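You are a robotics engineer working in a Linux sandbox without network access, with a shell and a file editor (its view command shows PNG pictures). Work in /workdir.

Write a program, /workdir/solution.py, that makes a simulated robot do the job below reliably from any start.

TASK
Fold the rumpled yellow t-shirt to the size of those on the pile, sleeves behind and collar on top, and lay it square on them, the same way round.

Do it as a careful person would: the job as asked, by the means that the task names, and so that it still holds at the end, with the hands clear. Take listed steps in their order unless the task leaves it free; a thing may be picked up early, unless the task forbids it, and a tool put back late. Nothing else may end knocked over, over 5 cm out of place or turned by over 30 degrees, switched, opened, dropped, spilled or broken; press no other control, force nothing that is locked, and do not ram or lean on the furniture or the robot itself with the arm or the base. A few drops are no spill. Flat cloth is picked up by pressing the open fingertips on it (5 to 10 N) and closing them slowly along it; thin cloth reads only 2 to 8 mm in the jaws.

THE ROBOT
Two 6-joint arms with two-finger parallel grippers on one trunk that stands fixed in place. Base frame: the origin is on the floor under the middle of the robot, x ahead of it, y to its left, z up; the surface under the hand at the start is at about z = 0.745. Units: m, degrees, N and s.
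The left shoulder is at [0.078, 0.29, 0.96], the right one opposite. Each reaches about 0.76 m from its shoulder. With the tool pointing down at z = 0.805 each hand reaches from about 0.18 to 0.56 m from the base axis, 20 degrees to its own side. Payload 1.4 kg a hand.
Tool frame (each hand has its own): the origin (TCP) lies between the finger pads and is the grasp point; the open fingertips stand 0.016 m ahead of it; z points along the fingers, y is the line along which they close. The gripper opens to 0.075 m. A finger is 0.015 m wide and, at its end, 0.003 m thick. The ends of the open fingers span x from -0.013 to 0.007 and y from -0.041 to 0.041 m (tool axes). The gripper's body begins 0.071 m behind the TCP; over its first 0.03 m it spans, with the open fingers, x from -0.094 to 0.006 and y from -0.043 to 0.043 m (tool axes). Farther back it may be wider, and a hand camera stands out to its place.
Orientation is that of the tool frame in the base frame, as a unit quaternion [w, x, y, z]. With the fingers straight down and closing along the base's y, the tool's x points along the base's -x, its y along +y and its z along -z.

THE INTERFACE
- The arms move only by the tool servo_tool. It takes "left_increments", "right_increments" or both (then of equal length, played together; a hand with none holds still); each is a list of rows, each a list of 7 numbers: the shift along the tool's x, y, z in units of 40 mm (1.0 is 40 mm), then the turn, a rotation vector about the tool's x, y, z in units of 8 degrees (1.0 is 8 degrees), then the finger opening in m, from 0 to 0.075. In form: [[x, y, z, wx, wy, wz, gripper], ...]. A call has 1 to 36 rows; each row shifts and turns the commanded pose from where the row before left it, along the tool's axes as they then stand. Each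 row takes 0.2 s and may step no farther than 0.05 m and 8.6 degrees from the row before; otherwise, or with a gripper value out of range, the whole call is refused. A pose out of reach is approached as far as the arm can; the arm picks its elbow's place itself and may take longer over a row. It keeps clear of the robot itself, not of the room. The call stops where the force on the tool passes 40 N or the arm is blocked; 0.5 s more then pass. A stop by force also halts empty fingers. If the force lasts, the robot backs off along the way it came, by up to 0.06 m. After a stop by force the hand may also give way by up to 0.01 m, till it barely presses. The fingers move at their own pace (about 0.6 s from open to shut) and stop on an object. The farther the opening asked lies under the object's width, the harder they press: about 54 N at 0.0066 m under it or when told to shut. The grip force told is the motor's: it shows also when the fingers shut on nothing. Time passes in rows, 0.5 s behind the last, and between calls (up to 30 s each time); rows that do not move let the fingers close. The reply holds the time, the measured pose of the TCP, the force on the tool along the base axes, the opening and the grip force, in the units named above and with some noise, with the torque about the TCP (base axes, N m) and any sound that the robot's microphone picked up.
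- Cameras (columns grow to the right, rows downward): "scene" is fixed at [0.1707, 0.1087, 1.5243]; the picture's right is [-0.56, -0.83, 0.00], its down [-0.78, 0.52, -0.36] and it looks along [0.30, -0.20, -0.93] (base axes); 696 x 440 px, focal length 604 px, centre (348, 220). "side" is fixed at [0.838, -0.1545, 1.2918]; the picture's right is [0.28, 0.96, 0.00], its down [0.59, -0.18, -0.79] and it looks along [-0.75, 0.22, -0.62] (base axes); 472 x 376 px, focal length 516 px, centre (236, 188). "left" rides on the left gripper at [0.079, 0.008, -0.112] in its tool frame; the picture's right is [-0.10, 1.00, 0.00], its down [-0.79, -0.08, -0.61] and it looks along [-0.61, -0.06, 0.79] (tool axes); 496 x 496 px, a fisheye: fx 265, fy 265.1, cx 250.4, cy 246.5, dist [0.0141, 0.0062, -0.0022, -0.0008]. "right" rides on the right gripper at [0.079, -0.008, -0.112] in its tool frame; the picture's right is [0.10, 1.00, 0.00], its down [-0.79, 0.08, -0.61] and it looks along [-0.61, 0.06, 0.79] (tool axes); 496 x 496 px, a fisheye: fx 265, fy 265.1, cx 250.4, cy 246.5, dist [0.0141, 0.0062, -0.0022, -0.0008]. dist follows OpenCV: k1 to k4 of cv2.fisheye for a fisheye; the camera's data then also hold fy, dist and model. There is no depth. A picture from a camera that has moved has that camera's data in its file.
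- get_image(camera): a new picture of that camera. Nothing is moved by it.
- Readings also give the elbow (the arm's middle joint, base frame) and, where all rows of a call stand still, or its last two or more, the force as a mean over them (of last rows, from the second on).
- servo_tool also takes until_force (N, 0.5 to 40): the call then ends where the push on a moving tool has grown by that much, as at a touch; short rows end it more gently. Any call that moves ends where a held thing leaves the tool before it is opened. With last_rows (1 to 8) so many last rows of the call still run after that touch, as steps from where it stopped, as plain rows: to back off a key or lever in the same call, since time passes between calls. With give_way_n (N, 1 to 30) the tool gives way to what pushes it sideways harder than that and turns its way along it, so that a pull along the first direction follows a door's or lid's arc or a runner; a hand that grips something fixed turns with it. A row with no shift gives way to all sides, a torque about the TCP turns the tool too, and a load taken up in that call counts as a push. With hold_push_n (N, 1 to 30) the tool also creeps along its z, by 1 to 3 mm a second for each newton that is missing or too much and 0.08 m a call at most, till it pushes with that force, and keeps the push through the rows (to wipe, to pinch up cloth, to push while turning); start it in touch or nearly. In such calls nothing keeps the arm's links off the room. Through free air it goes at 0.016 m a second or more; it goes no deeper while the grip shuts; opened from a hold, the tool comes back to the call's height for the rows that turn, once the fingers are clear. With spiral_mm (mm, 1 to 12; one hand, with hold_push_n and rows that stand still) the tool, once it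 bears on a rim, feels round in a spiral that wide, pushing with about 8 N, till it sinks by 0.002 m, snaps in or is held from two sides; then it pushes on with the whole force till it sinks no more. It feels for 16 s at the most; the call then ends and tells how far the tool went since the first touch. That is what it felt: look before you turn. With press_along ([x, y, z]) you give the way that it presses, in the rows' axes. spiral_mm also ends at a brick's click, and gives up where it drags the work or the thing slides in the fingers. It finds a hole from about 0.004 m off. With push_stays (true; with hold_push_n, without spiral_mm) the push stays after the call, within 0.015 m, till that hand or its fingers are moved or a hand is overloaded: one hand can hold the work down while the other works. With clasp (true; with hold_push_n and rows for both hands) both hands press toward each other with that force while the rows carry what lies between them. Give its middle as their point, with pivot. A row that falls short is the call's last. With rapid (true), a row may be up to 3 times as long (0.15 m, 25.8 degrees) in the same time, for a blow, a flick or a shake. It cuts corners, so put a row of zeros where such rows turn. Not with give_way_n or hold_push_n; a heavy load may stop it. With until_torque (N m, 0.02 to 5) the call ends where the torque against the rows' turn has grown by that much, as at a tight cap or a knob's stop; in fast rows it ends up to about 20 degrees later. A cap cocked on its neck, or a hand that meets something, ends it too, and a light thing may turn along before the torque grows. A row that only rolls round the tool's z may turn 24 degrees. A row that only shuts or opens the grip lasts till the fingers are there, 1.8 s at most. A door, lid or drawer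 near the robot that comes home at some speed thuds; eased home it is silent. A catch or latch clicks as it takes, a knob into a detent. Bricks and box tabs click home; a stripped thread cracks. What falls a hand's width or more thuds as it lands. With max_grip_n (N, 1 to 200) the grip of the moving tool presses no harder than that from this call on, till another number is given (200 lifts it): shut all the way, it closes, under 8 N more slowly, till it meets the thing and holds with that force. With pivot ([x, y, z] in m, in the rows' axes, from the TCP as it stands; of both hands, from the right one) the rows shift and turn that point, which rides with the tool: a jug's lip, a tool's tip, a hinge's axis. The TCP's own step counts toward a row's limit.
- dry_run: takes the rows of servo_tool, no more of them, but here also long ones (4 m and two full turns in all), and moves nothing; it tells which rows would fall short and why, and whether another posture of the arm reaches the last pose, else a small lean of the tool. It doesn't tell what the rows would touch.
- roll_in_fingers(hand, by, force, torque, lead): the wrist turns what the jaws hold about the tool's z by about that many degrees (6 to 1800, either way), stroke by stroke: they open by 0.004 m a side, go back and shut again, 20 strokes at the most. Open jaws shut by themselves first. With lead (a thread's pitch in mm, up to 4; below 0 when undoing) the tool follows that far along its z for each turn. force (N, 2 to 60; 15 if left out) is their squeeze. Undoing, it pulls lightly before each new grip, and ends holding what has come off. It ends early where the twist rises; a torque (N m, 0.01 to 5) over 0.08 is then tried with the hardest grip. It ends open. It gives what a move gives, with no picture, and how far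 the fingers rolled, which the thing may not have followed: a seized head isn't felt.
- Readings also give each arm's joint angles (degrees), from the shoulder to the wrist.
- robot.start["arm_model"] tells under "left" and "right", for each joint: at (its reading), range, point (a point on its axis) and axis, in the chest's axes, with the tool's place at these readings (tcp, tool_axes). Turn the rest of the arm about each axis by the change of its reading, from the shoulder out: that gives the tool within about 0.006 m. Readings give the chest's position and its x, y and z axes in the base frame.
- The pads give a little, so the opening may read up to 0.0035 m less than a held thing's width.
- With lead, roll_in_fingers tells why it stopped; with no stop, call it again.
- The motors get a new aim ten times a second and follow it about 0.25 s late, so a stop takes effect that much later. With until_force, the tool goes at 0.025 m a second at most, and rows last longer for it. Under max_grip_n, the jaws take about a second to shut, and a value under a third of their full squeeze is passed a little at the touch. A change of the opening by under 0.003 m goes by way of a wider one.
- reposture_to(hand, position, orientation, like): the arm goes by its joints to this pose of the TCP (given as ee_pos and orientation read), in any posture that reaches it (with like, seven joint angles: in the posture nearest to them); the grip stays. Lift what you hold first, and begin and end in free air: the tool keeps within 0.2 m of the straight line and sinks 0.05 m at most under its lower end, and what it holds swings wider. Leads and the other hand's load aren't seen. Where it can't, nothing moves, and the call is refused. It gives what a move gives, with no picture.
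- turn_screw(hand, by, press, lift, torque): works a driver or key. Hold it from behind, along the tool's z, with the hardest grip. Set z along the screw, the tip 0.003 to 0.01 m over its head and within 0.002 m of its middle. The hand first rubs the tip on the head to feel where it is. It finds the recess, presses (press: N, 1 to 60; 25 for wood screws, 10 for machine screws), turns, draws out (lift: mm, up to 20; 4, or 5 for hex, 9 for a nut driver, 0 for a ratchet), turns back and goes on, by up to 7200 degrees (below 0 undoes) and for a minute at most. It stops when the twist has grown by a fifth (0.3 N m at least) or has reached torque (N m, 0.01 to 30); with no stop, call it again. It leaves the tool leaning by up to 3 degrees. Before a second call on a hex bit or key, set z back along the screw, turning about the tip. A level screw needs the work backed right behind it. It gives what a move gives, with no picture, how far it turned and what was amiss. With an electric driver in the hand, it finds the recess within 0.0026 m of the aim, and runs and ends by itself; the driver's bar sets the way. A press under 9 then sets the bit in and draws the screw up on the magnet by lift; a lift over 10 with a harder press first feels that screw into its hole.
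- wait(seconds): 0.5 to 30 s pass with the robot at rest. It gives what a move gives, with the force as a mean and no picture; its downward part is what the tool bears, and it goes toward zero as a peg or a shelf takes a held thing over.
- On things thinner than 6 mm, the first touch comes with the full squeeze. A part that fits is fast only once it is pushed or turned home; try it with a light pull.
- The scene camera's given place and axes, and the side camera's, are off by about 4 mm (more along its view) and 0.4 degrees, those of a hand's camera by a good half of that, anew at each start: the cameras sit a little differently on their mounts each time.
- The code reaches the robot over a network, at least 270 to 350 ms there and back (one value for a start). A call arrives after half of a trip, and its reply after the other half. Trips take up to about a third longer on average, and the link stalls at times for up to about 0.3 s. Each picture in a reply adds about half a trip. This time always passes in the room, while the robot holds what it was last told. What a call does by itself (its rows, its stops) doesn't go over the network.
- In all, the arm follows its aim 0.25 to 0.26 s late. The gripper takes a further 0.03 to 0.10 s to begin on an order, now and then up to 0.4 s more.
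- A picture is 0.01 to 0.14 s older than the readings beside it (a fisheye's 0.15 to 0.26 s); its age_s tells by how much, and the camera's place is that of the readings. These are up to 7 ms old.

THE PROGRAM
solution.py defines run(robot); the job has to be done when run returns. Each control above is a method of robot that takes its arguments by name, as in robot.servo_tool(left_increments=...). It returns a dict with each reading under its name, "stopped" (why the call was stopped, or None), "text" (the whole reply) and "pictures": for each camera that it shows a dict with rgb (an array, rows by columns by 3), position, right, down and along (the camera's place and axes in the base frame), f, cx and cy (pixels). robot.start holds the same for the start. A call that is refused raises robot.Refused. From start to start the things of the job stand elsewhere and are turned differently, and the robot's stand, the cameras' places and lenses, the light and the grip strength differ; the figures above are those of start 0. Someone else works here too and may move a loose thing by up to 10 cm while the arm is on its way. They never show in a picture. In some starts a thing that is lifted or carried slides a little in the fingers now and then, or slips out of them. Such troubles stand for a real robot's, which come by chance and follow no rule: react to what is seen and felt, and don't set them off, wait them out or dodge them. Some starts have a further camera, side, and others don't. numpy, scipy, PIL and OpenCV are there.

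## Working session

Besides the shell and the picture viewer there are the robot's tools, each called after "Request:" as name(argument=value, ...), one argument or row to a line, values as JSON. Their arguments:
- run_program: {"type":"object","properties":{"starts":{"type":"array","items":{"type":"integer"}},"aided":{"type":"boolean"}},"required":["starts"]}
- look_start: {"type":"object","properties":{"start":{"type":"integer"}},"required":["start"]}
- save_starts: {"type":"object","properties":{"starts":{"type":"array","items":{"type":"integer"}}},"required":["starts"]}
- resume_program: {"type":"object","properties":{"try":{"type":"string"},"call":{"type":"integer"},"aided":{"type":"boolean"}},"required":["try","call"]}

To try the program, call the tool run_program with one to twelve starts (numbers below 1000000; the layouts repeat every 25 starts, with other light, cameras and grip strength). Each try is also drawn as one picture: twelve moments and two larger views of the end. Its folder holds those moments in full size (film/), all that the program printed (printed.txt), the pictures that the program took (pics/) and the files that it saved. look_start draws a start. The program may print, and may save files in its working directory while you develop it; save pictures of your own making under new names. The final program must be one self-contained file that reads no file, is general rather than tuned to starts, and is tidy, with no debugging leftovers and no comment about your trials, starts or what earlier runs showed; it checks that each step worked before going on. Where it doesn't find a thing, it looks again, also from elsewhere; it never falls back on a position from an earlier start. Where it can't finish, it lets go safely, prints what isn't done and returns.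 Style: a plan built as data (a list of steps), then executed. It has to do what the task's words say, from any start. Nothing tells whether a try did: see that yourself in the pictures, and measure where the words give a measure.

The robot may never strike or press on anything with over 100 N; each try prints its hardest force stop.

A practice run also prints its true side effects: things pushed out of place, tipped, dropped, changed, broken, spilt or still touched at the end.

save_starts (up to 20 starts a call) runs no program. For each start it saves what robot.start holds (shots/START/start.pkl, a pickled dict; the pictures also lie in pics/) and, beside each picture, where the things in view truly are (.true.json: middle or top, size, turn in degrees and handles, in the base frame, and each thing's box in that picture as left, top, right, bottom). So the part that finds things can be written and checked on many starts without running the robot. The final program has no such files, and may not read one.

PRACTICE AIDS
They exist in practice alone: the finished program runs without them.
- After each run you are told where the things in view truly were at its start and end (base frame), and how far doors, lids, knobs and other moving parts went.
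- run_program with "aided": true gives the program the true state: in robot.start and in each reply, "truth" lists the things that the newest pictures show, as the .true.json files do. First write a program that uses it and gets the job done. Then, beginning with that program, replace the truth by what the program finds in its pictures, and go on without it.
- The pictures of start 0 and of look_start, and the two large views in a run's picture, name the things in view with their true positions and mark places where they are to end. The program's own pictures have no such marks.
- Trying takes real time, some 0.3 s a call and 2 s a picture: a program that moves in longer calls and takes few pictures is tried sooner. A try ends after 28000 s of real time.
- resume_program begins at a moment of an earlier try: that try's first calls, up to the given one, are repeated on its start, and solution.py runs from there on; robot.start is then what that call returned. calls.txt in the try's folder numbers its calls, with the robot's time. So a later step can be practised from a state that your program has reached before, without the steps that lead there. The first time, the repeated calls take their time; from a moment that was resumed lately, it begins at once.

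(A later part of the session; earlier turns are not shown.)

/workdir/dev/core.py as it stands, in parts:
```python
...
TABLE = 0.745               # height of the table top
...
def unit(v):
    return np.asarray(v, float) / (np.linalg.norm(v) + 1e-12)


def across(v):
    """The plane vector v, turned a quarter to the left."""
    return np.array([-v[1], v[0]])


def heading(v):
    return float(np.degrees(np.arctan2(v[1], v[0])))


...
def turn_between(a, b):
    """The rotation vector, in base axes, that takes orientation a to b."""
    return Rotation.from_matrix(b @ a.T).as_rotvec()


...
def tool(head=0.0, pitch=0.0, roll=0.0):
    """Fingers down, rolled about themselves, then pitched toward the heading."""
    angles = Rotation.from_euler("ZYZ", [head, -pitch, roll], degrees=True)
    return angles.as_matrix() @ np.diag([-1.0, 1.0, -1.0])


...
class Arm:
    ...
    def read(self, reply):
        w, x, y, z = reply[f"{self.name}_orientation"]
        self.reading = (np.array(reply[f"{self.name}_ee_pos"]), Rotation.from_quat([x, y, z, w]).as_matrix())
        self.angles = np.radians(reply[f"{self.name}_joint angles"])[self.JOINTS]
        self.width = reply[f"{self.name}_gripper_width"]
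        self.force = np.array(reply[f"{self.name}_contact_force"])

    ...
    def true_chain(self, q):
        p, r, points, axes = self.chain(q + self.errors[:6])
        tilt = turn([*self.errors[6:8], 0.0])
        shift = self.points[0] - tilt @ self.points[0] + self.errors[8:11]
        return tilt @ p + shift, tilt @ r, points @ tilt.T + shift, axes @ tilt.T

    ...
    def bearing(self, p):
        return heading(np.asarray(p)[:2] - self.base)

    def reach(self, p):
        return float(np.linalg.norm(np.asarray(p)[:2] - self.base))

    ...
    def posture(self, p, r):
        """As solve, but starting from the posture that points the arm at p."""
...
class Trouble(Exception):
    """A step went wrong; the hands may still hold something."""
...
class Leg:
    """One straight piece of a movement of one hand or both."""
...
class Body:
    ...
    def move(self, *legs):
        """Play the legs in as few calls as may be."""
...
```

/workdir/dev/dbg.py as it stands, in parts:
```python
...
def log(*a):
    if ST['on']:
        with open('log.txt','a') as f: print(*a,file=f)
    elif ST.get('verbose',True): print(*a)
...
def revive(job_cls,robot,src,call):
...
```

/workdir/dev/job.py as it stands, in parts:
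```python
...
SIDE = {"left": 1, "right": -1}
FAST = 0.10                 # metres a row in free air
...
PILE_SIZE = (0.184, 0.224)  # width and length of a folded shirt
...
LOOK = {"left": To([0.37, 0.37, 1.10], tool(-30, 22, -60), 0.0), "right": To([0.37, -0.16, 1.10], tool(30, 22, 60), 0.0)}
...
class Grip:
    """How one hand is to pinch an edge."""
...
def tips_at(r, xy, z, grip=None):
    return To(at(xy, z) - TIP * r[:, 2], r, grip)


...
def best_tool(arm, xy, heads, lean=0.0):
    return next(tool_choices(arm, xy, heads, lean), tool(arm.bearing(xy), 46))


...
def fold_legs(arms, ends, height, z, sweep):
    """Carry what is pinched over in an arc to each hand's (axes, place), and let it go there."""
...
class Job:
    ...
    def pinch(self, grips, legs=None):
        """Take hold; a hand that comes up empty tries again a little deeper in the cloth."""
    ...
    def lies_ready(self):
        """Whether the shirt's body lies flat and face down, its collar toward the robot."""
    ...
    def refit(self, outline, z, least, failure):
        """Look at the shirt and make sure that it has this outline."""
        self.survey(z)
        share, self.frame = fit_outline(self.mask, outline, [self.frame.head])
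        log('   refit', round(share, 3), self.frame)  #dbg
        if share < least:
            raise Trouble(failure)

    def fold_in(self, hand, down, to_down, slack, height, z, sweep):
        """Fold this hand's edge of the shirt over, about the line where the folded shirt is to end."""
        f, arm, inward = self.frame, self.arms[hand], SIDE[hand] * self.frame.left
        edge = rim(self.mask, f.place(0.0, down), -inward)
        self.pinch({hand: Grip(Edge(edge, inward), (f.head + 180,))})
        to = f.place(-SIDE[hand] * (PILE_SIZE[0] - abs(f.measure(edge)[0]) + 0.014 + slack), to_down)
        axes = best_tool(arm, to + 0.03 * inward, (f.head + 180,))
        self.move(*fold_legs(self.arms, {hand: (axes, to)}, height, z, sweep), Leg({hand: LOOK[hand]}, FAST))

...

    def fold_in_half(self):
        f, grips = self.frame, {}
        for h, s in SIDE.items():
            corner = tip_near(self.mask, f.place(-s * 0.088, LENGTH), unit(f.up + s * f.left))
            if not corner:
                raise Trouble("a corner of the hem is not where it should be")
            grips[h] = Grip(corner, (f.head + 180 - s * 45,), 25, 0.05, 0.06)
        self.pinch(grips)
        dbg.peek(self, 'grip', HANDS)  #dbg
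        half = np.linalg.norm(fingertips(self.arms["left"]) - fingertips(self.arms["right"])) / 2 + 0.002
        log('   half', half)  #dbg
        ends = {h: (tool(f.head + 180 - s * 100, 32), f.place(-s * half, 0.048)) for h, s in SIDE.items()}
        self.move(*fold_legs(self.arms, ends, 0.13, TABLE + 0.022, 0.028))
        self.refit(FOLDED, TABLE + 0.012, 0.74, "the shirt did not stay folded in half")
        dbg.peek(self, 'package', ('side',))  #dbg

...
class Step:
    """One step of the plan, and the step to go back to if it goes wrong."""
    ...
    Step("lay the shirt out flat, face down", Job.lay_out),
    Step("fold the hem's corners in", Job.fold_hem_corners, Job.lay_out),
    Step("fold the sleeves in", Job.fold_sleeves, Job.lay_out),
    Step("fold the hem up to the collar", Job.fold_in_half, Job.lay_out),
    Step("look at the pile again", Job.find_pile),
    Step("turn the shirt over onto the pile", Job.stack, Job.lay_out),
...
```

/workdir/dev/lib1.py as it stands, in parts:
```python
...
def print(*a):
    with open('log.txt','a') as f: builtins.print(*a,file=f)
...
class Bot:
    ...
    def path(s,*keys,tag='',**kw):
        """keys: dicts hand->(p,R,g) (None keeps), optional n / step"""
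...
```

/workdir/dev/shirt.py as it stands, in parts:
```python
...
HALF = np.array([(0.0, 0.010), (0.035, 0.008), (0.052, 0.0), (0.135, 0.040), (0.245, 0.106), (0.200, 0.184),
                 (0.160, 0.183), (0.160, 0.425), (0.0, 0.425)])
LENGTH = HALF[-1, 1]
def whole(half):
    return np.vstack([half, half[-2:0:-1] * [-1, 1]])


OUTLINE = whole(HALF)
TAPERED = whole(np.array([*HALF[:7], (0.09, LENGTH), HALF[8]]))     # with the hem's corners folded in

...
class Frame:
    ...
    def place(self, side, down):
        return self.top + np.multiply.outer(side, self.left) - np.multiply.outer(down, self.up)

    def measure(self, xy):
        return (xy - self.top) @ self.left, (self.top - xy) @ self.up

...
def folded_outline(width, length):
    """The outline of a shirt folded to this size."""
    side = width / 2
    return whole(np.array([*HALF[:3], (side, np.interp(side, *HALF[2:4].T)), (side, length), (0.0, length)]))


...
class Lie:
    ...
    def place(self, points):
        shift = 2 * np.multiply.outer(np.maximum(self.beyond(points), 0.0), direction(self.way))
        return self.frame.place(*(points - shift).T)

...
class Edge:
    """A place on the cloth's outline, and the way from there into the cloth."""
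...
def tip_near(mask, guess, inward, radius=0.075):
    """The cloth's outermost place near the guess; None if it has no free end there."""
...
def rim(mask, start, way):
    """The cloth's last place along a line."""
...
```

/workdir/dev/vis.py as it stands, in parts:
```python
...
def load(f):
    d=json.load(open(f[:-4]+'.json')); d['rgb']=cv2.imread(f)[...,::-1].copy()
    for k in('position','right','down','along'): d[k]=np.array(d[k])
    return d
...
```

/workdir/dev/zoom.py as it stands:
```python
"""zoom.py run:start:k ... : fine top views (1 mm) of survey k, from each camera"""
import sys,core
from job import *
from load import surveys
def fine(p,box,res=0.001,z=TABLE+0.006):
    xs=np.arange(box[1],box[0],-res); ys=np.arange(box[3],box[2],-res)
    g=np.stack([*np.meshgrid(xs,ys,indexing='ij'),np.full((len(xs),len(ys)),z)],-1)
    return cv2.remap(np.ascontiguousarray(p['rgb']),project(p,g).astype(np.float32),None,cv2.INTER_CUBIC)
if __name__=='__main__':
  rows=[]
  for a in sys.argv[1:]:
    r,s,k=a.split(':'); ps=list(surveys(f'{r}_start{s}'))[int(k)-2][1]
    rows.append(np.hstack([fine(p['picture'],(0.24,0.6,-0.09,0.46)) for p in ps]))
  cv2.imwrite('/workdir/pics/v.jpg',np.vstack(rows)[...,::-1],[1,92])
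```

View /workdir/start0/pics/000_scene.png

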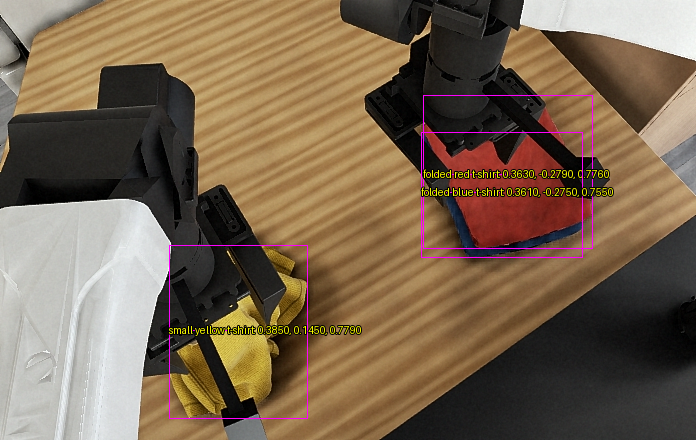

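```bash
cd /workdir; cat dev/exp014.py; ls runs/014_start26 | head -50; sed -n '/STATE 76/,$p' runs/022_start54/log.txt | cut -c1-260
```

```text
import sys,os
sys.path.insert(0,'/workdir/dev')
from act import *
from shirt import *
S=dict(zip(HANDS,(1,-1))); X=np.array([1.0,0]); Y=np.array([0,1.0])
def run(robot):
    try: go(robot)
    except AssertionError: log('ABORT')
def go(robot):
    c=Cell(robot,('008_start26',47))
    def mv(*legs): assert c.move(*legs)
    R=lambda h,lean,tilt=0,cl=X: facing(cl,lean,tilt,S[h]*across(cl))
    mv(*edge_legs(c,{'left':(np.array([0.564,0.288]),unit([-1,-1]),tool(-45,20)),'right':(np.array([0.571,-0.033]),unit([-1,1]),tool(45,30))},depth=0.04,opening=0.05))
    peek(c,'grip',HANDS)
    P={h:c.arms[h].pose()[0] for h in HANDS}; w=0.28; yc=0.13
    both=lambda x,z,lean,tilt,t=0:{h:tips_to(R(h,lean,tilt,direction(-s*t)),[x,yc+s*w/2],z) for h,s in S.items()}
    high=both(0.62,1.19,15,75)
    mv(Leg({h:To(P[h]+0.08*UP) for h in HANDS},0.06),Leg(high,0.07),*shake(high,0.06),Leg(both(0.70,1.16,15,85),rows=2),Leg(both(0.70,1.15,15,85)),
           Leg(both(0.32,0.775,15,5,20),0.05),Leg(both(0.25,0.757,10,0,20),0.025),
           Leg({h:To(t.p,t.r,0.035) for h,t in both(0.243,0.76,10,0,20).items()},rows=3),Leg(both(0.23,0.76,10,0,20),0.02),Leg(both(0.23,0.84,10,0,20)))
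    views,mask=c.survey('flat')
    f,iou=fit_flat(mask); log('fit',f,iou)
    T=lambda h,xy: c.pinch_pose(h,xy,f.left)[1]
    back={}
    for h,s in S.items():
        mv(Leg(back,FAST) if False else Leg({}),*edge_legs(c,{h:(f.place(s*0.16,0.395),-s*f.left,T(h,f.place(s*0.15,0.395)))}))
        e=f.place(s*0.058,0.395)
        mv(*over(c,{h:(e,T(h,e))},0.033,TABLE+0.012),Leg({h:LOOK[h]},FAST))
    views,mask=c.survey('hems')
    mv(*edge_legs(c,{h:(f.place(s*0.225,0.14),-s*f.left,T(h,f.place(s*0.215,0.14))) for h,s in S.items()}))
    for h,s in S.items():
        e=f.place(s*-0.003,0.14)
        mv(*over(c,{h:(e,T(h,e))},0.08,TABLE+(0.014 if s>0 else 0.02),sweep=0.05),Leg({h:LOOK[h]},FAST))
    views,mask=c.survey('sleeves'); peek(c,'strip')
    side,down=f.measure(cells_of(mask)); end=np.percentile(down[abs(side)<0.07],99.5); edge=np.percentile(side[down>end-0.05],[99,1]); log('strip',edge,end)
    assert abs(edge[0]-edge[1]-0.19)<0.04
    mv(*edge_legs(c,{h:(f.place(e,end),unit(f.up-s*f.left),tool(f.head-s*130,27)) for (h,s),e in zip(S.items(),edge)},depth=0.042,opening=0.055,shift=0.4))
    peek(c,'grip',HANDS)
    legs=over(c,{h:(f.place(s*0.075,0.06),tool(f.head-s*55,35)) for h,s in S.items()},0.14,TABLE+0.028,n=8,sweep=0.035)
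    mv(*legs[:4]); peek(c,'half'); mv(*legs[4:])
    views,mask=c.survey('package'); peek(c,'package')
    side,down=f.measure(cells_of(mask)); end=np.percentile(down,99.5); mid=np.mean(side[down>end-0.05]); log('package',mid,end,np.ptp(side),np.ptp(down))
    mv(*edge_legs(c,{'right':(f.place(mid,end),f.up,R('right',25,15,f.up))},depth=0.045,opening=0.06,close=5,shift=0.3,press=0.8))
    peek(c,'grip',('right','side'))
    p=tip(c.arms['right'])
    mv(Leg({'right':tips_to(R('right',25,20,f.up),p[:2]+0.02*f.up,0.85)}),Leg({'right':tips_to(R('right',25,10,f.up),p[:2]+0.03*f.up,1.02)}))
    peek(c,'hang',('side','scene','left'))
    pile=dbg.ST['pile']; g=Frame(np.array(pile['centre'][:2])+0.1145*direction(pile['yaw']+90),pile['yaw']+90)
    Rp=lambda tilt: facing(-g.up,0,tilt,g.left)
    mv(Leg({'right':tips_to(Rp(-15),g.place(0,0.0),1.02)},0.04),Leg({'right':tips_to(Rp(-15),g.place(0,0.0),1.01)},rows=2))
    peek(c,'above',('scene',))
    mv(Leg({'right':tips_to(Rp(-15),g.place(0,0.16),0.83)},0.025),Leg({'right':tips_to(Rp(-15),g.place(0,0.195),0.80)},0.02))
    peek(c,'down',('scene',))
    mv(Leg({'right':tips_to(Rp(-15),g.place(0,0.205),0.805,0.06)},rows=3),Leg({'right':tips_to(Rp(-15),g.place(0,0.235),0.89)}))
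    views,mask=c.survey('end',z=0.80); peek(c,'end',('scene',))
calls.txt
d001_grip_left.jpg
d002_grip_right.jpg
d003_flat.jpg
d004_hems.jpg
d005_sleeves.jpg
d006_strip_side.jpg
d007_grip_left.jpg
d008_grip_right.jpg
d009_half_side.jpg
d010_package.jpg
d011_package_side.jpg
d012_grip_right.jpg
d013_grip_side.jpg
d014_hang_side.jpg
d015_hang_scene.jpg
d016_hang_left.jpg
d017_above_scene.jpg
d018_down_scene.jpg
d019_end.jpg
d020_end_scene.jpg
film
film.png
log.txt
p049.pkl
p050.pkl
p054.pkl
p055.pkl
p056.pkl
p062.pkl
p063.pkl
p064.pkl
p069.pkl
p070.pkl
p071.pkl
p072.pkl
p074.pkl
p075.pkl
p077.pkl
p080.pkl
p081.pkl
p082.pkl
p083.pkl
p085.pkl
p086.pkl
p088.pkl
p089.pkl
p090.pkl
p092.pkl
p094.pkl
STATE 76
   flat 0.939 0.987 0.943 0.146 Frame(top=array([0.23117351, 0.1483749 ]), head=np.float64(170.80508815664075)) 0
STEP fold the hem's corners in 180.8
#77 [1017s cpu26.3 t=185.5] n=2 | l [0.37, 0.371, 1.1] e[0, 1, 0] F[-2, -1, -2] w45.9
   axes left [0.664 0.222] wanted [-9.] got -11 34.0
#78 dry 14 ok
#79 [1036s cpu26.5 t=190.1] n=14 | l [0.659, 0.221, 0.766] e[16, 0, 23] F[2, 0, 3] w2.8
   axes left [0.651 0.103] wanted [-9.] got -10 38.0
#80 [1070s cpu26.6 t=195.1] n=20 | l [0.369, 0.368, 1.097] e[-1, -2, -3] F[0, -1, -3] w0.0
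#81 [1073s cpu26.6 t=196.8] n=2 | r [0.371, -0.162, 1.099] e[1, -2, -1] F[1, 1, 0] w45.9
   axes right [ 0.619 -0.061] wanted [-9.] got -9 38.0
#82 dry 14 ok
#83 [1087s cpu26.8 t=200.9] n=14 | r [0.614, -0.053, 0.769] e[15, 7, 26] F[-5, -5, 4] w3.4
#84 [1117s cpu27.0 t=205.8] n=19 | r [0.371, -0.155, 1.1] e[1, 5, 0] F[-6, -2, -7] w0.0
#85 [1119s cpu27.0 t=207.3] n=3 | l [0.368, 0.369, 1.098] e[-2, -1, -2] F[0, -1, -2] w0.0 | r [0.369, -0.156, 1.096] e[-1, 4, -4] F[-5, -2, -5] w0.0
#86 pic scene
#87 pic left
   grain 0.93 31718 [ 0.   0.1 -0.1] [ 1. -2.  1.]
#88 pic right
   grain 0.91 25354 [0.  0.2 0.3] [-1.  0.  0.]
   truth [[0.681, 0.145, 0.755], [0.654, 0.055, 0.769], [0.331, -0.104, 0.753], [0.402, 0.283, 0.746]] neck [0.261, 0.146, 0.747] open 0.81 top 0.777
saved 9 survey
STATE 88
   refit 0.922 Frame(top=array([0.25591065, 0.14920337]), head=np.float64(172.0480752885827))
STEP fold the sleeves in 207.3
#89 [1131s cpu28.6 t=211.9] n=2 | l [0.368, 0.368, 1.098] e[-2, -2, -2] F[0, -1, -2] w45.9
   axes left [0.413 0.298] wanted [-8.] got -8 0.0
#90 dry 14 ok
#91 [1152s cpu28.7 t=216.5] n=14 | l [0.411, 0.296, 0.766] e[7, 2, 15] F[2, 1, 8] w4.3
   axes left [0.385 0.136] wanted [-8.] got -7 0.0
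#92 [1187s cpu28.9 t=221.9] n=22 | l [0.368, 0.371, 1.097] e[-2, 1, -3] F[0, -1, -2] w0.0
#93 [1189s cpu28.9 t=223.5] n=2 | r [0.37, -0.157, 1.097] e[0, 3, -3] F[-4, -1, -4] w45.9
   axes right [ 0.359 -0.087] wanted [-8.] got -9 0.0
#94 dry 15 ok
#95 [1205s cpu29.0 t=228.3] n=15 | r [0.359, -0.081, 0.766] e[6, 7, 15] F[-1, -2, 7] w3.4
   axes right [0.391 0.176] wanted [-8.] got -5 44.0
#96 [1243s cpu29.3 t=234.7] n=26 | r [0.37, -0.163, 1.097] e[0, -3, -3] F[-4, -2, -5] w0.0
#97 [1246s cpu29.3 t=236.2] n=3 | l [0.368, 0.371, 1.099] e[-2, 1, -1] F[-1, 0, -2] w0.0 | r [0.369, -0.163, 1.097] e[-1, -3, -3] F[-2, 0, -2] w0.0
#98 pic scene
#99 pic left
   grain 0.93 40301 [ 0.1 -0.1  0.1] [ 0. -1.  1.]
#100 pic right
   grain 0.9 31356 [0.  0.  0.2] [-1.  1.  1.]
   truth [[0.682, 0.162, 0.756], [0.653, 0.061, 0.756], [0.374, 0.174, 0.77], [0.382, 0.166, 0.763]] neck [0.26, 0.143, 0.747] open 0.55 top 0.777
saved 10 survey
STATE 100
   refit 0.908 Frame(top=array([0.25570676, 0.14618622]), head=np.float64(171.91545355216613))
STEP fold the hem up to the collar 236.2
#101 [1256s cpu30.8 t=240.8] n=2 | l [0.368, 0.371, 1.099] e[-2, 1, -1] F[0, 0, 0] w66.0 | r [0.369, -0.163, 1.098] e[-1, -3, -2] F[1, 0, -1] w66.0
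   axes left [0.674 0.171] wanted [-53.] got -48 45
TROUBLE the place to pinch is out of reach
#102 [1258s cpu30.9 t=242.3] n=1 | l [0.368, 0.371, 1.099] e[-2, 1, -1] F[0, 0, -2] w0.0 | r [0.37, -0.163, 1.097] e[0, -3, -3] F[-3, -1, -3] w0.0
```

```bash
cd /workdir; cat dev/load.py; cat runs/014_start26/log.txt | cut -c1-240 | tail -60; python3 -c "
import pickle
d=pickle.load(open('runs/022_start54/j100.pkl','rb')); print(d[1]); print(d[2])"
```

```text
import glob,pickle,os,re
from core import *
def surveys(d):
    fs=sorted(glob.glob(f'/workdir/runs/{d}/p[0-9]*.pkl')); P={int(re.search(r'p(\d+)\.pkl',f).group(1)):f for f in fs}
    for n in P:
        if n+1 in P and n+2 in P:
            ps=[pickle.load(open(P[n+i],'rb')) for i in range(3)]
            if [p['camera'] for p in ps]==['scene','left','right']: yield n,ps
#71 pic right
   truth [[0.261, 0.159, 0.756], [0.268, 0.079, 0.754], [0.555, 0.137, 0.78], [0.543, 0.076, 0.761]] neck [0.665, 0.103, 0.747] open 0.57 top 0.78
saved 5 sleeves
#72 pic side
saved 6 strip_side
   truth [[0.261, 0.159, 0.756], [0.268, 0.079, 0.754], [0.555, 0.137, 0.78], [0.543, 0.076, 0.761]] neck [0.665, 0.103, 0.747] open 0.57 top 0.78
strip [ 0.09359177 -0.10431864] 0.43254167291789264
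#73 [322s cpu3.2 t=196.5] n=13 | l [0.29, 0.196, 0.763] e[16, -10, 14] F[-2, 1, 16] w4.3 | r [0.275, 0.047, 0.764] e[10, 14, 18] F[-1, -2, 8] w3.8
#74 pic left
saved 7 grip_left
#75 pic right
saved 8 grip_right
   truth [[0.265, 0.16, 0.761], [0.264, 0.084, 0.757], [0.554, 0.136, 0.779], [0.542, 0.075, 0.761]] neck [0.665, 0.103, 0.747] open 0.54 top 0.779
#76 [352s cpu3.3 t=200.3] n=9 | l [0.456, 0.193, 0.912] e[1, -1, -1] F[-8, 1, -2] w4.3 | r [0.442, 0.036, 0.917] e[-1, 1, 4] F[-8, -6, -2] w3.8
#77 pic side
saved 9 half_side
   truth [[0.453, 0.139, 0.92], [0.459, 0.075, 0.907], [0.554, 0.136, 0.779], [0.542, 0.075, 0.761]] neck [0.665, 0.103, 0.747] open 0.33 top 0.926
#78 [392s cpu3.6 t=204.9] n=15 | l [0.675, 0.188, 0.857] e[4, -1, 1] F[-3, 0, 3] w35.3 | r [0.652, 0.017, 0.816] e[-11, -6, -40] F[-1, 0, -4] w35.0
#79 [396s cpu3.7 t=207.2] n=5 | l [0.371, 0.372, 1.099] e[1, 2, -1] F[2, 0, 0] w0.0 | r [0.37, -0.159, 1.104] e[0, 1, 4] F[-3, -3, -4] w0.0
#80 pic scene
#81 pic left
#82 pic right
   truth [[0.676, 0.158, 0.755], [0.653, 0.037, 0.764], [0.566, 0.133, 0.774], [0.555, 0.075, 0.76]] neck [0.674, 0.118, 0.747] open 0.29 top 0.79
saved 10 package
#83 pic side
saved 11 package_side
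   truth [[0.676, 0.158, 0.755], [0.653, 0.037, 0.764], [0.566, 0.133, 0.774], [0.555, 0.075, 0.76]] neck [0.674, 0.118, 0.747] open 0.29 top 0.79
package -0.0050136224848912865 0.21312821247537744 0.22635111396110036 0.22477028341272334
#84 [420s cpu4.1 t=213.3] n=14 | r [0.493, 0.11, 0.767] e[6, 7, 23] F[-5, -5, 5] w8.9
#85 pic right
saved 12 grip_right
#86 pic side
saved 13 grip_side
   truth [[0.674, 0.159, 0.757], [0.649, 0.037, 0.765], [0.559, 0.136, 0.768], [0.553, 0.078, 0.759]] neck [0.673, 0.117, 0.747] open 0.27 top 0.79
#87 [451s cpu4.2 t=217.2] n=9 | r [0.522, 0.106, 1.023] e[-2, -2, -11] F[-4, -3, -2] w8.4
#88 pic side
saved 14 hang_side
#89 pic scene
saved 15 hang_scene
#90 pic left
saved 16 hang_left
   truth [[0.508, 0.187, 0.82], [0.547, 0.086, 0.821], [0.551, 0.155, 0.955], [0.529, 0.099, 0.935]] neck [0.539, 0.157, 0.823] open 0.11 top 1.038
#91 [511s cpu4.5 t=224.5] n=23 | r [0.515, -0.243, 1.02] e[1, 2, -6] F[5, -1, 2] w5.3
#92 pic scene
saved 17 above_scene
   truth [[0.499, -0.267, 0.79], [0.452, -0.196, 0.834], [0.49, -0.252, 0.934], [0.504, -0.195, 0.948]] neck [0.531, -0.193, 0.825] open 0.11 top 1.034
#93 [550s cpu4.6 t=228.5] n=13 | r [0.338, -0.3, 0.819] e[11, 2, 4] F[3, 1, 3] w5.5
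#94 pic scene
saved 18 down_scene
   truth [[0.504, -0.279, 0.788], [0.416, -0.221, 0.788], [0.406, -0.29, 0.793], [0.377, -0.239, 0.821]] neck [0.485, -0.213, 0.816] open 0.23 top 0.847
#95 [578s cpu4.7 t=231.1] n=6 | r [0.286, -0.312, 0.901] e[-3, 2, -4] F[1, 1, -1] w60.0
#96 [581s cpu4.7 t=233.8] n=9 | l [0.37, 0.372, 1.099] e[0, 2, -1] F[3, 1, 2] w0.0 | r [0.368, -0.159, 1.1] e[-2, 1, 0] F[-3, -3, -6] w0.0
#97 pic scene
#98 pic left
#99 pic right
   truth [[0.504, -0.279, 0.788], [0.416, -0.221, 0.788], [0.406, -0.291, 0.793], [0.381, -0.237, 0.822]] neck [0.481, -0.213, 0.799] open 0.24 top 0.845
saved 19 end
#100 pic scene
saved 20 end_scene
   truth [[0.504, -0.279, 0.788], [0.416, -0.221, 0.788], [0.406, -0.291, 0.793], [0.381, -0.237, 0.822]] neck [0.481, -0.213, 0.799] open 0.24 top 0.845
{'name': 'small yellow t-shirt', 'centre': [0.459, 0.112, 0.753], 'corners': [[0.666, -0.012, 0.754], [0.694, 0.183, 0.748], [0.278, 0.22, 0.753], [0.259, 0.056, 0.757]], 'top_z': 0.777, 'own_corners': [[0.682, 0.162, 0.756], [0.653, 0.061, 0.756], [0.374, 0.174, 0.77], [0.382, 0.166, 0.763]], 'lies_open': 0.55, 'neck': [0.26, 0.143, 0.747]}
{'name': 'folded red t-shirt', 'centre': [0.357, -0.272, 0.776], 'size': [0.189, 0.229, 0.021], 'yaw': -85.0, 'tilt': 0, 'foot_top_z': [0.766, 0.787]}
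```

```bash
cd /workdir; cat > dev/zz.py <<'EOF'
"""zz.py run:start:call[,call..] ... [env BOX, RES, Z]: fine top views of the pictures taken at these calls"""
import sys,os,pickle
from job import *
from zoom import fine
box=eval(os.environ.get('BOX','(0.2,0.74,-0.14,0.40)')); res=float(os.environ.get('RES',0.0012)); z=float(os.environ.get('Z',0.753))
rows=[]
for a in sys.argv[1:]:
    r,s,ks=a.split(':'); row=[]
    for k in ks.split(','):
        p=pickle.load(open(f'/workdir/runs/{r}_start{s}/p{int(k):03d}.pkl','rb'))
        im=fine(p['picture'],box,res,z)
        t=p['truth']
        if t:
            for i,c in enumerate(t['own_corners']+[t['neck']]):
                cv2.circle(im,(int((box[3]-c[1])/res),int((box[1]-c[0])/res)),3,[(255,0,0),(255,0,0),(0,0,255),(0,0,255),(255,0,255)][i],-1)
        cv2.putText(im,f'{r}:{s}:{k}',(3,14),0,0.45,(0,255,0),1)
        row.append(im)
    rows.append(row)
n=max(map(len,rows))
cv2.imwrite('/workdir/pics/v.jpg',np.vstack([np.hstack(r+[np.zeros_like(r[0])]*(n-len(r))) for r in rows])[...,::-1],[1,92])
EOF
cd dev; python3 zz.py 014:26:55,63,70,81 022:54:75,87,99
```

```text
(no output)
```

View /workdir/pics/v.jpg

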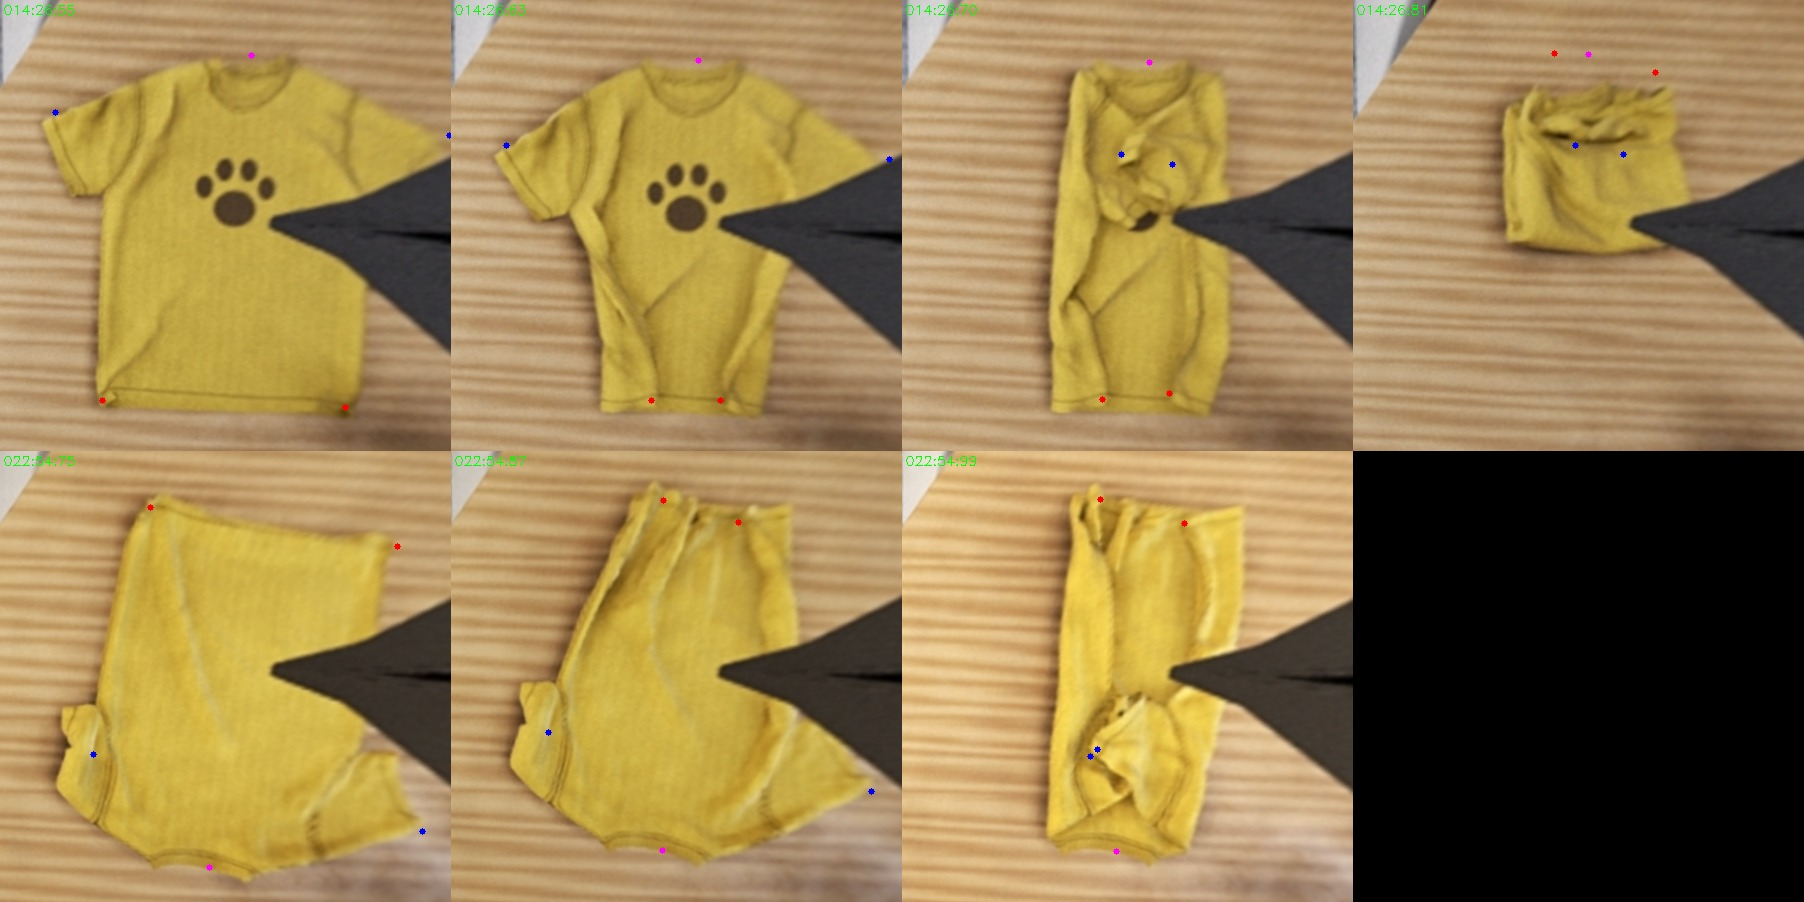

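```bash
cd /workdir; sed -n 70,80p runs/022_start54/calls.txt | cut -c1-200; ls shots/54/pics; cat dev/fake.py dev/ft.py; cd dev; cat > t13.py <<'EOF'
from job import *
import dbg
j=dbg.revive(Job,None,'022_start54',100)
f=j.frame
for h,s in SIDE.items():
    c=tip_near(j.mask, f.place(-s * 0.088, LENGTH), unit(f.up + s * f.left)); print(c)
    arm=j.arms[h]; xy=c.xy+0.025*c.inward; print(arm.reach(xy),arm.bearing(xy))
    for pitch in (35,40,45,50,55):
        to=tips_at(tool(arm.bearing(xy),pitch),xy,TABLE+0.03); q=arm.posture(to.p,to.r); p,r=arm.true_chain(q)[:2]
        print(pitch,np.degrees(q).round(),np.linalg.norm(p-to.p).round(4),np.linalg.norm(turn_between(r,to.r)).round(3))
    print(np.degrees(arm.low),np.degrees(arm.high),np.degrees(arm.errors[:6]).round(1))
EOF
python3 t13.py
```

```text
70 167.4 s servo_tool
71 172.8 s servo_tool
72 178.3 s servo_tool
73 180.8 s servo_tool
74 181.1 s get_image
75 181.6 s get_image
76 182.9 s get_image
77 185.5 s servo_tool
78 185.9 s dry_run
79 190.1 s servo_tool
80 195.1 s servo_tool
000_left.json
000_left.png
000_left.true.json
000_right.json
000_right.png
000_right.true.json
000_scene.json
000_scene.png
000_scene.true.json
000_side.json
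000_side.png
000_side.true.json
"""kinematic stand-in for the robot: checks rows and reach offline"""
import pickle,numpy as np
from core import *
import core
class Refused(Exception): pass
class Fake:
    Refused=Refused
    def __init__(s,st=0):
        s.start=pickle.load(open(f'/workdir/shots/{st}/start.pkl','rb')); s.state=dict(s.start); s.t=0
        s.arms={h:Arm(h,s.start) for h in HANDS}
        for a in s.arms.values(): a.low-=a.MARGIN; a.high+=a.MARGIN
        s.trace=[]
    def servo_tool(s,rapid=False,**k):
        n=0;txt=''
        tr={}
        for h in HANDS:
            rows=k.get(h+'_increments')
            if not rows: continue
            assert 1<=len(rows)<=36; n=len(rows); a=s.arms[h]; p,R=a.command; tr[h]=[]
            for r in rows:
                assert np.linalg.norm(r[:3])*0.04<=0.05*(3 if rapid else 1) and np.linalg.norm(r[3:6])*8<=8.6*(3 if rapid else 1) and 0<=r[6]<=0.075
                p=p+R@np.array(r[:3])*0.04; R=R@turn(np.radians(np.array(r[3:6])*8))
                q0=a.goal; a.goal=a.solve(p,R,a.goal,60); pp,RR=a.chain(a.goal)[:2]
                if np.linalg.norm(pp-p)>0.002 or np.linalg.norm(turn_between(R,RR))>0.02: txt+=f'{h} out of reach {p}\n'
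                if np.abs(a.goal-q0).max()>0.5 and not rapid: print('  fast joint',h,np.degrees(a.goal-q0).round())
                tr[h].append(a.goal)
            a.command=(p,R); x,y,z,w=Rotation.from_matrix(R).as_quat(); q=np.degrees(a.goal)
            s.state.update({h+'_ee_pos':list(p),h+'_orientation':[w,x,y,z],h+'_joint angles':[q[0],q[1],0,*q[2:]],h+'_gripper_width':max(rows[-1][6],0.004)})
        for i in range(n): s.trace.append({h:(tr[h][i] if h in tr else s.arms[h].goal) for h in HANDS})
        s.t+=0.2*n+0.85; s.state.update(time_s=round(s.t,1),text=txt,stopped=None)
        return s.state
    def get_image(s,camera):
        s.t+=0.45
        return {'pictures':{camera:s.start['pictures'].get(camera)}}
    def dry_run(s,**k):
        s.t+=0.33; return {'text':'every row is in reach'}
import sys
from fake import *
import dbg,pickle,job,time
from job import *
from load import surveys
seq=[ps for d in ('008_start26','017_start26') for n,ps in surveys(d)]
f=Fake(26)
def survey(self,z=TABLE+0.003):
    self.move(Leg(LOOK,FAST),Leg({},rows=2))
    ps=seq.pop(0); self.views=[View(p['picture'],z) for p in ps]; self.mask=shirt_mask(self.views)
def find_pile(self): self.pile=Frame(np.array([0.517,-0.243]),17.0)
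def check(self): self.move(Leg(OVER_PILE[0],FAST),Leg(OVER_PILE[1],FAST),Leg(PARK,FAST))
Job.survey=survey
for s in PLAN:
    if s.do==Job.find_pile: s.do=find_pile
    if s.do==Job.check: s.do=check
dbg.peek=lambda *a:None
ST['once']=True; ST['variant']=sys.argv[1] if len(sys.argv)>1 else 'E'
run(f,None,1)
Edge(xy=array([0.69376281, 0.18559693]), inward=array([-0.79813026, -0.60248492]))
0.6273144401066504 -11.910298652682984
35 [13. 70. 44. 31. 90.  1.] 0.0 0.0
40 [13. 64. 58. 17. 90.  1.] 0.0 0.0
45 [13. 60. 69.  6. 90.  1.] 0.0 0.0
50 [13. 58. 77. -5. 90.  1.] 0.0 0.0
55 [ 13.  56.  84. -16.  90.   1.] 0.0 0.0
[-145.   -85.    23.   -85.5    5.  -114. ] [170.  115.  154.   85.5 175.  114. ] [-1.2  0.5 -0.6  0.9  0.  -0.5]
Edge(xy=array([ 0.66970745, -0.00649439]), inward=array([-0.60248492,  0.79813026]))
0.6722049769355174 27.795321483076275
35 [27. 83. 23. 32. 89. -1.] 0.0001 0.175
40 [27. 83. 23. 32. 89. -1.] 0.0001 0.082
45 [27. 80. 28. 29. 89. -1.] 0.0 0.001
50 [27. 72. 48. 13. 89. -1.] 0.0 0.0
55 [27. 68. 59.  0. 89. -1.] 0.0 0.0
[-145.   -85.    23.   -85.5    5.  -114. ] [170.  115.  154.   85.5 175.  114. ] [ 0.8 -0.  -1.1 -2.   0.4  1.1]
```

```bash
cd /workdir/dev; python3 - <<'EOF'
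import re
s=open('job.py').read()
a=s.index('    def fold_in(self'); b=s.index('    def fold_in_half')
s=s[:a]+'''    def fold_in(self, hand, edge, inward, side, down, height, z, sweep):
        """Pinch this hand's edge of the shirt and turn it over, to so far from the middle and from the collar."""
        f = self.frame
        self.pinch({hand: Grip(Edge(edge, inward), (heading(across(inward) * -SIDE[hand]) + 180,))})
        to = f.place(-SIDE[hand] * side, down)
        axes = best_tool(self.arms[hand], to + 0.03 * inward, (f.head + 180,))
        self.move(*fold_legs(self.arms, {hand: (axes, to)}, height, z, sweep), Leg({hand: LOOK[hand]}, FAST))

    def fold_sleeves(self):
        f = self.frame
        for h, s in SIDE.items():
            edge = rim(self.mask, f.place(0.0, 0.135), -s * f.left)
            out = abs(f.measure(edge)[0]) - PILE_SIZE[0] / 2
            self.fold_in(h, edge, s * f.left, PILE_SIZE[0] / 2 - out + 0.034, 0.135, 0.55 * out + 0.01, TABLE + 0.017 - 0.003 * s, 0.05)
        self.refit(FLARED, TABLE + 0.008, 0.80, "the sleeves did not stay folded in")

    def fold_hem_corners(self):
        f = self.frame
        for h, s in SIDE.items():
            corner = tip_near(self.mask, f.place(-s * 0.14, LENGTH - 0.015), unit(f.up + s * f.left))
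            if not corner:
                raise Trouble("a corner of the hem is not where it should be")
            edge = rim(self.mask, f.place(0.0, f.measure(corner.xy)[1] - 0.025), -s * f.left)
            log('   corner', np.round(f.measure(corner.xy), 3), np.round(f.measure(edge), 3))  #dbg
            self.fold_in(h, edge, s * f.left, 0.048, LENGTH - 0.03, 0.042, TABLE + 0.012, 0.035)
        self.refit(folded_outline(PILE_SIZE[0], LENGTH), TABLE + 0.010, 0.80, "the hem's corners did not stay folded in")

'''+s[b:]
s=s.replace('''    Step("fold the hem's corners in", Job.fold_hem_corners, Job.lay_out),
    Step("fold the sleeves in", Job.fold_sleeves, Job.lay_out),
''','''    Step("fold the sleeves in", Job.fold_sleeves, Job.lay_out),
    Step("fold the hem's corners in", Job.fold_hem_corners, Job.lay_out),
''')
s=s.replace("(heading(across(inward) * -SIDE[hand]) + 180,)","(f.head + 180,)")
open('job.py','w').write(s)
s=open('shirt.py').read()
s=s.replace("TAPERED = whole(np.array([*HALF[:7], (0.09, LENGTH), HALF[8]]))     # with the hem's corners folded in","FLARED = whole(np.array([*HALF[:3], (0.092, 0.02), (0.10, 0.22), (0.145, 0.41), HALF[8]]))     # with the sleeves folded in")
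open('shirt.py','w').write(s)
EOF
cat > /workdir/solution.py <<'EOF'
import sys,os
sys.path.insert(0,'/workdir/dev')
import job,dbg
def run(robot):
    dbg.ST.update(once=True,variant='E')
    j=dbg.revive(job.Job,robot,'022_start54',76)
    assert j.lies_ready()
    job.run(robot,j,3)
EOF
python3 -c "import job"
```

```text
(no output)
```

Request:
resume_program(
  try="022_start54",
  call=76,
  aided=true,
)

```text
start 54: the program ran to its end; ended at 242 s after 26 calls; force stops 0; side effects: none; picture: runs/023_start54/film.png
truly, at the start (base frame, m): small yellow t-shirt middle [0.386, 0.139, 0.779], its own corners (two of the hem, then the upper outer ends) [[0.377, 0.102, 0.747], [0.364, 0.159, 0.747], [0.374, 0.238, 0.746], [0.441, 0.103, 0.746]], the middle of its top edge [0.38, 0.17, 0.803], 19% lying open; folded red t-shirt middle [0.357, -0.272, 0.776], turned -85.0 degrees; folded blue t-shirt middle [0.357, -0.266, 0.755], turned -87.0 degrees
truly, at the end (base frame, m): small yellow t-shirt middle [0.444, 0.11, 0.754], its own corners (two of the hem, then the upper outer ends) [[0.654, 0.101, 0.764], [0.623, 0.086, 0.761], [0.345, 0.156, 0.774], [0.373, 0.146, 0.764]], the middle of its top edge [0.246, 0.141, 0.747], 52% lying open; folded red t-shirt middle [0.357, -0.272, 0.776], turned -85.0 degrees; folded blue t-shirt middle [0.357, -0.266, 0.755], turned -87.0 degrees
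Could not fold the hem up to the collar: the place to pinch is out of reach. Trying again.
```

```bash
cd /workdir; cut -c1-220 runs/023_start54/log.txt; cd dev; python3 zz.py 023:54:87,88,99,100
```

```text
   flat 0.939 0.987 0.943 0.146 Frame(top=array([0.23117351, 0.1483749 ]), head=np.float64(170.80508815664075)) 0
STEP fold the sleeves in 180.8
#77 [787s cpu1.6 t=184.9] n=2 | l [0.37, 0.371, 1.1] e[0, 1, 0] F[-2, 0, -2] w45.9
   axes left [0.393 0.305] wanted [-9.] got -11 0.0
#78 dry 14 ok
#79 [809s cpu1.8 t=189.6] n=14 | l [0.39, 0.301, 0.766] e[5, 0, 15] F[1, 0, 9] w4.7
   axes left [0.363 0.12 ] wanted [-9.] got -11 0.0
#80 [849s cpu1.9 t=195.1] n=23 | l [0.37, 0.371, 1.097] e[0, 1, -3] F[-2, -1, -4] w0.0
#81 [854s cpu1.9 t=196.5] n=2 | r [0.371, -0.161, 1.099] e[1, -1, -1] F[1, 0, 0] w45.9
   axes right [ 0.33  -0.087] wanted [-9.] got -10 0.0
#82 dry 15 ok
#83 [868s cpu2.0 t=200.8] n=15 | r [0.332, -0.084, 0.765] e[8, 4, 14] F[-3, -3, 8] w2.8
   axes right [0.371 0.169] wanted [-9.] got -8 42.0
#84 [905s cpu2.1 t=207.1] n=27 | r [0.371, -0.158, 1.094] e[1, 2, -6] F[0, 2, -3] w0.0
#85 [908s cpu2.2 t=208.6] n=3 | l [0.37, 0.372, 1.098] e[0, 2, -2] F[0, 0, -2] w0.0 | r [0.372, -0.158, 1.094] e[2, 2, -6] F[-1, 0, -2] w0.0
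#86 pic scene
#87 pic left
   grain 0.93 38026 [-0.  -0.  -0.1] [-0. -0.  1.]
#88 pic right
   grain 0.9 29388 [-0.1  0.2  0.1] [-0.  2.  1.]
   truth [[0.645, 0.228, 0.76], [0.629, -0.042, 0.771], [0.338, 0.161, 0.774], [0.365, 0.149, 0.764]] neck [0.241, 0.142, 0.747] open 0.59 top 0.779
saved 1 survey
STATE 88
   refit 0.95 Frame(top=array([0.23800088, 0.14586889]), head=np.float64(171.90572080514835))
STEP fold the hem's corners in 208.6
   corner [-0.135  0.411] [-0.142  0.386]
#89 [921s cpu3.7 t=213.2] n=2 | l [0.37, 0.371, 1.099] e[0, 1, -1] F[2, -1, 0] w45.9
   axes left [0.638 0.219] wanted [-8.] got -8 28.0
#90 dry 15 ok
#91 [939s cpu3.8 t=218.0] n=15 | l [0.636, 0.218, 0.766] e[17, 1, 22] F[5, 0, 5] w3.1
   axes left [0.632 0.108] wanted [-8.] got -7 32.0
#92 [961s cpu4.0 t=223.0] n=20 | l [0.369, 0.369, 1.097] e[-1, -1, -3] F[1, 1, 2] w0.0
   corner [0.132 0.427] [0.139 0.402]
#93 [964s cpu4.0 t=224.5] n=2 | r [0.371, -0.159, 1.096] e[1, 1, -4] F[-2, 0, -3] w45.9
   axes right [ 0.618 -0.034] wanted [-8.] got -7 40.0
#94 dry 14 ok
#95 [982s cpu4.3 t=229.4] n=14 | r [0.613, -0.026, 0.769] e[15, 8, 26] F[-6, -3, 4] w4.0
#96 [1005s cpu4.4 t=234.3] n=19 | r [0.373, -0.161, 1.093] e[3, -1, -7] F[1, 0, 0] w0.0
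#97 [1007s cpu4.5 t=235.7] n=3 | l [0.368, 0.369, 1.097] e[-2, -1, -3] F[1, 0, -1] w0.0 | r [0.371, -0.163, 1.094] e[1, -3, -6] F[-2, -2, -4] w0.0
#98 pic scene
#99 pic left
   grain 0.94 39995 [-0.1  0.1 -0.1] [ 1. -0.  1.]
#100 pic right
   grain 0.9 31147 [-0.1  0.3  0.3] [-1.  2.  0.]
   truth [[0.654, 0.101, 0.764], [0.623, 0.086, 0.761], [0.345, 0.156, 0.774], [0.373, 0.146, 0.764]] neck [0.246, 0.141, 0.747] open 0.52 top 0.785
saved 2 survey
STATE 100
   refit 0.939 Frame(top=array([0.24229744, 0.14370695]), head=np.float64(171.91766743200475))
STEP fold the hem up to the collar 235.7
#101 [1016s cpu5.8 t=240.1] n=2 | l [0.368, 0.369, 1.097] e[-2, -1, -3] F[0, -1, -2] w66.0 | r [0.371, -0.163, 1.095] e[1, -3, -5] F[0, 0, -1] w66.0
   axes left [0.657 0.147] wanted [-53.] got -50 41
TROUBLE the place to pinch is out of reach
#102 [1017s cpu5.9 t=241.7] n=1 | l [0.368, 0.369, 1.097] e[-2, -1, -3] F[-1, 0, 0] w0.0 | r [0.371, -0.163, 1.095] e[1, -3, -5] F[-1, 2, 0] w0.0
```

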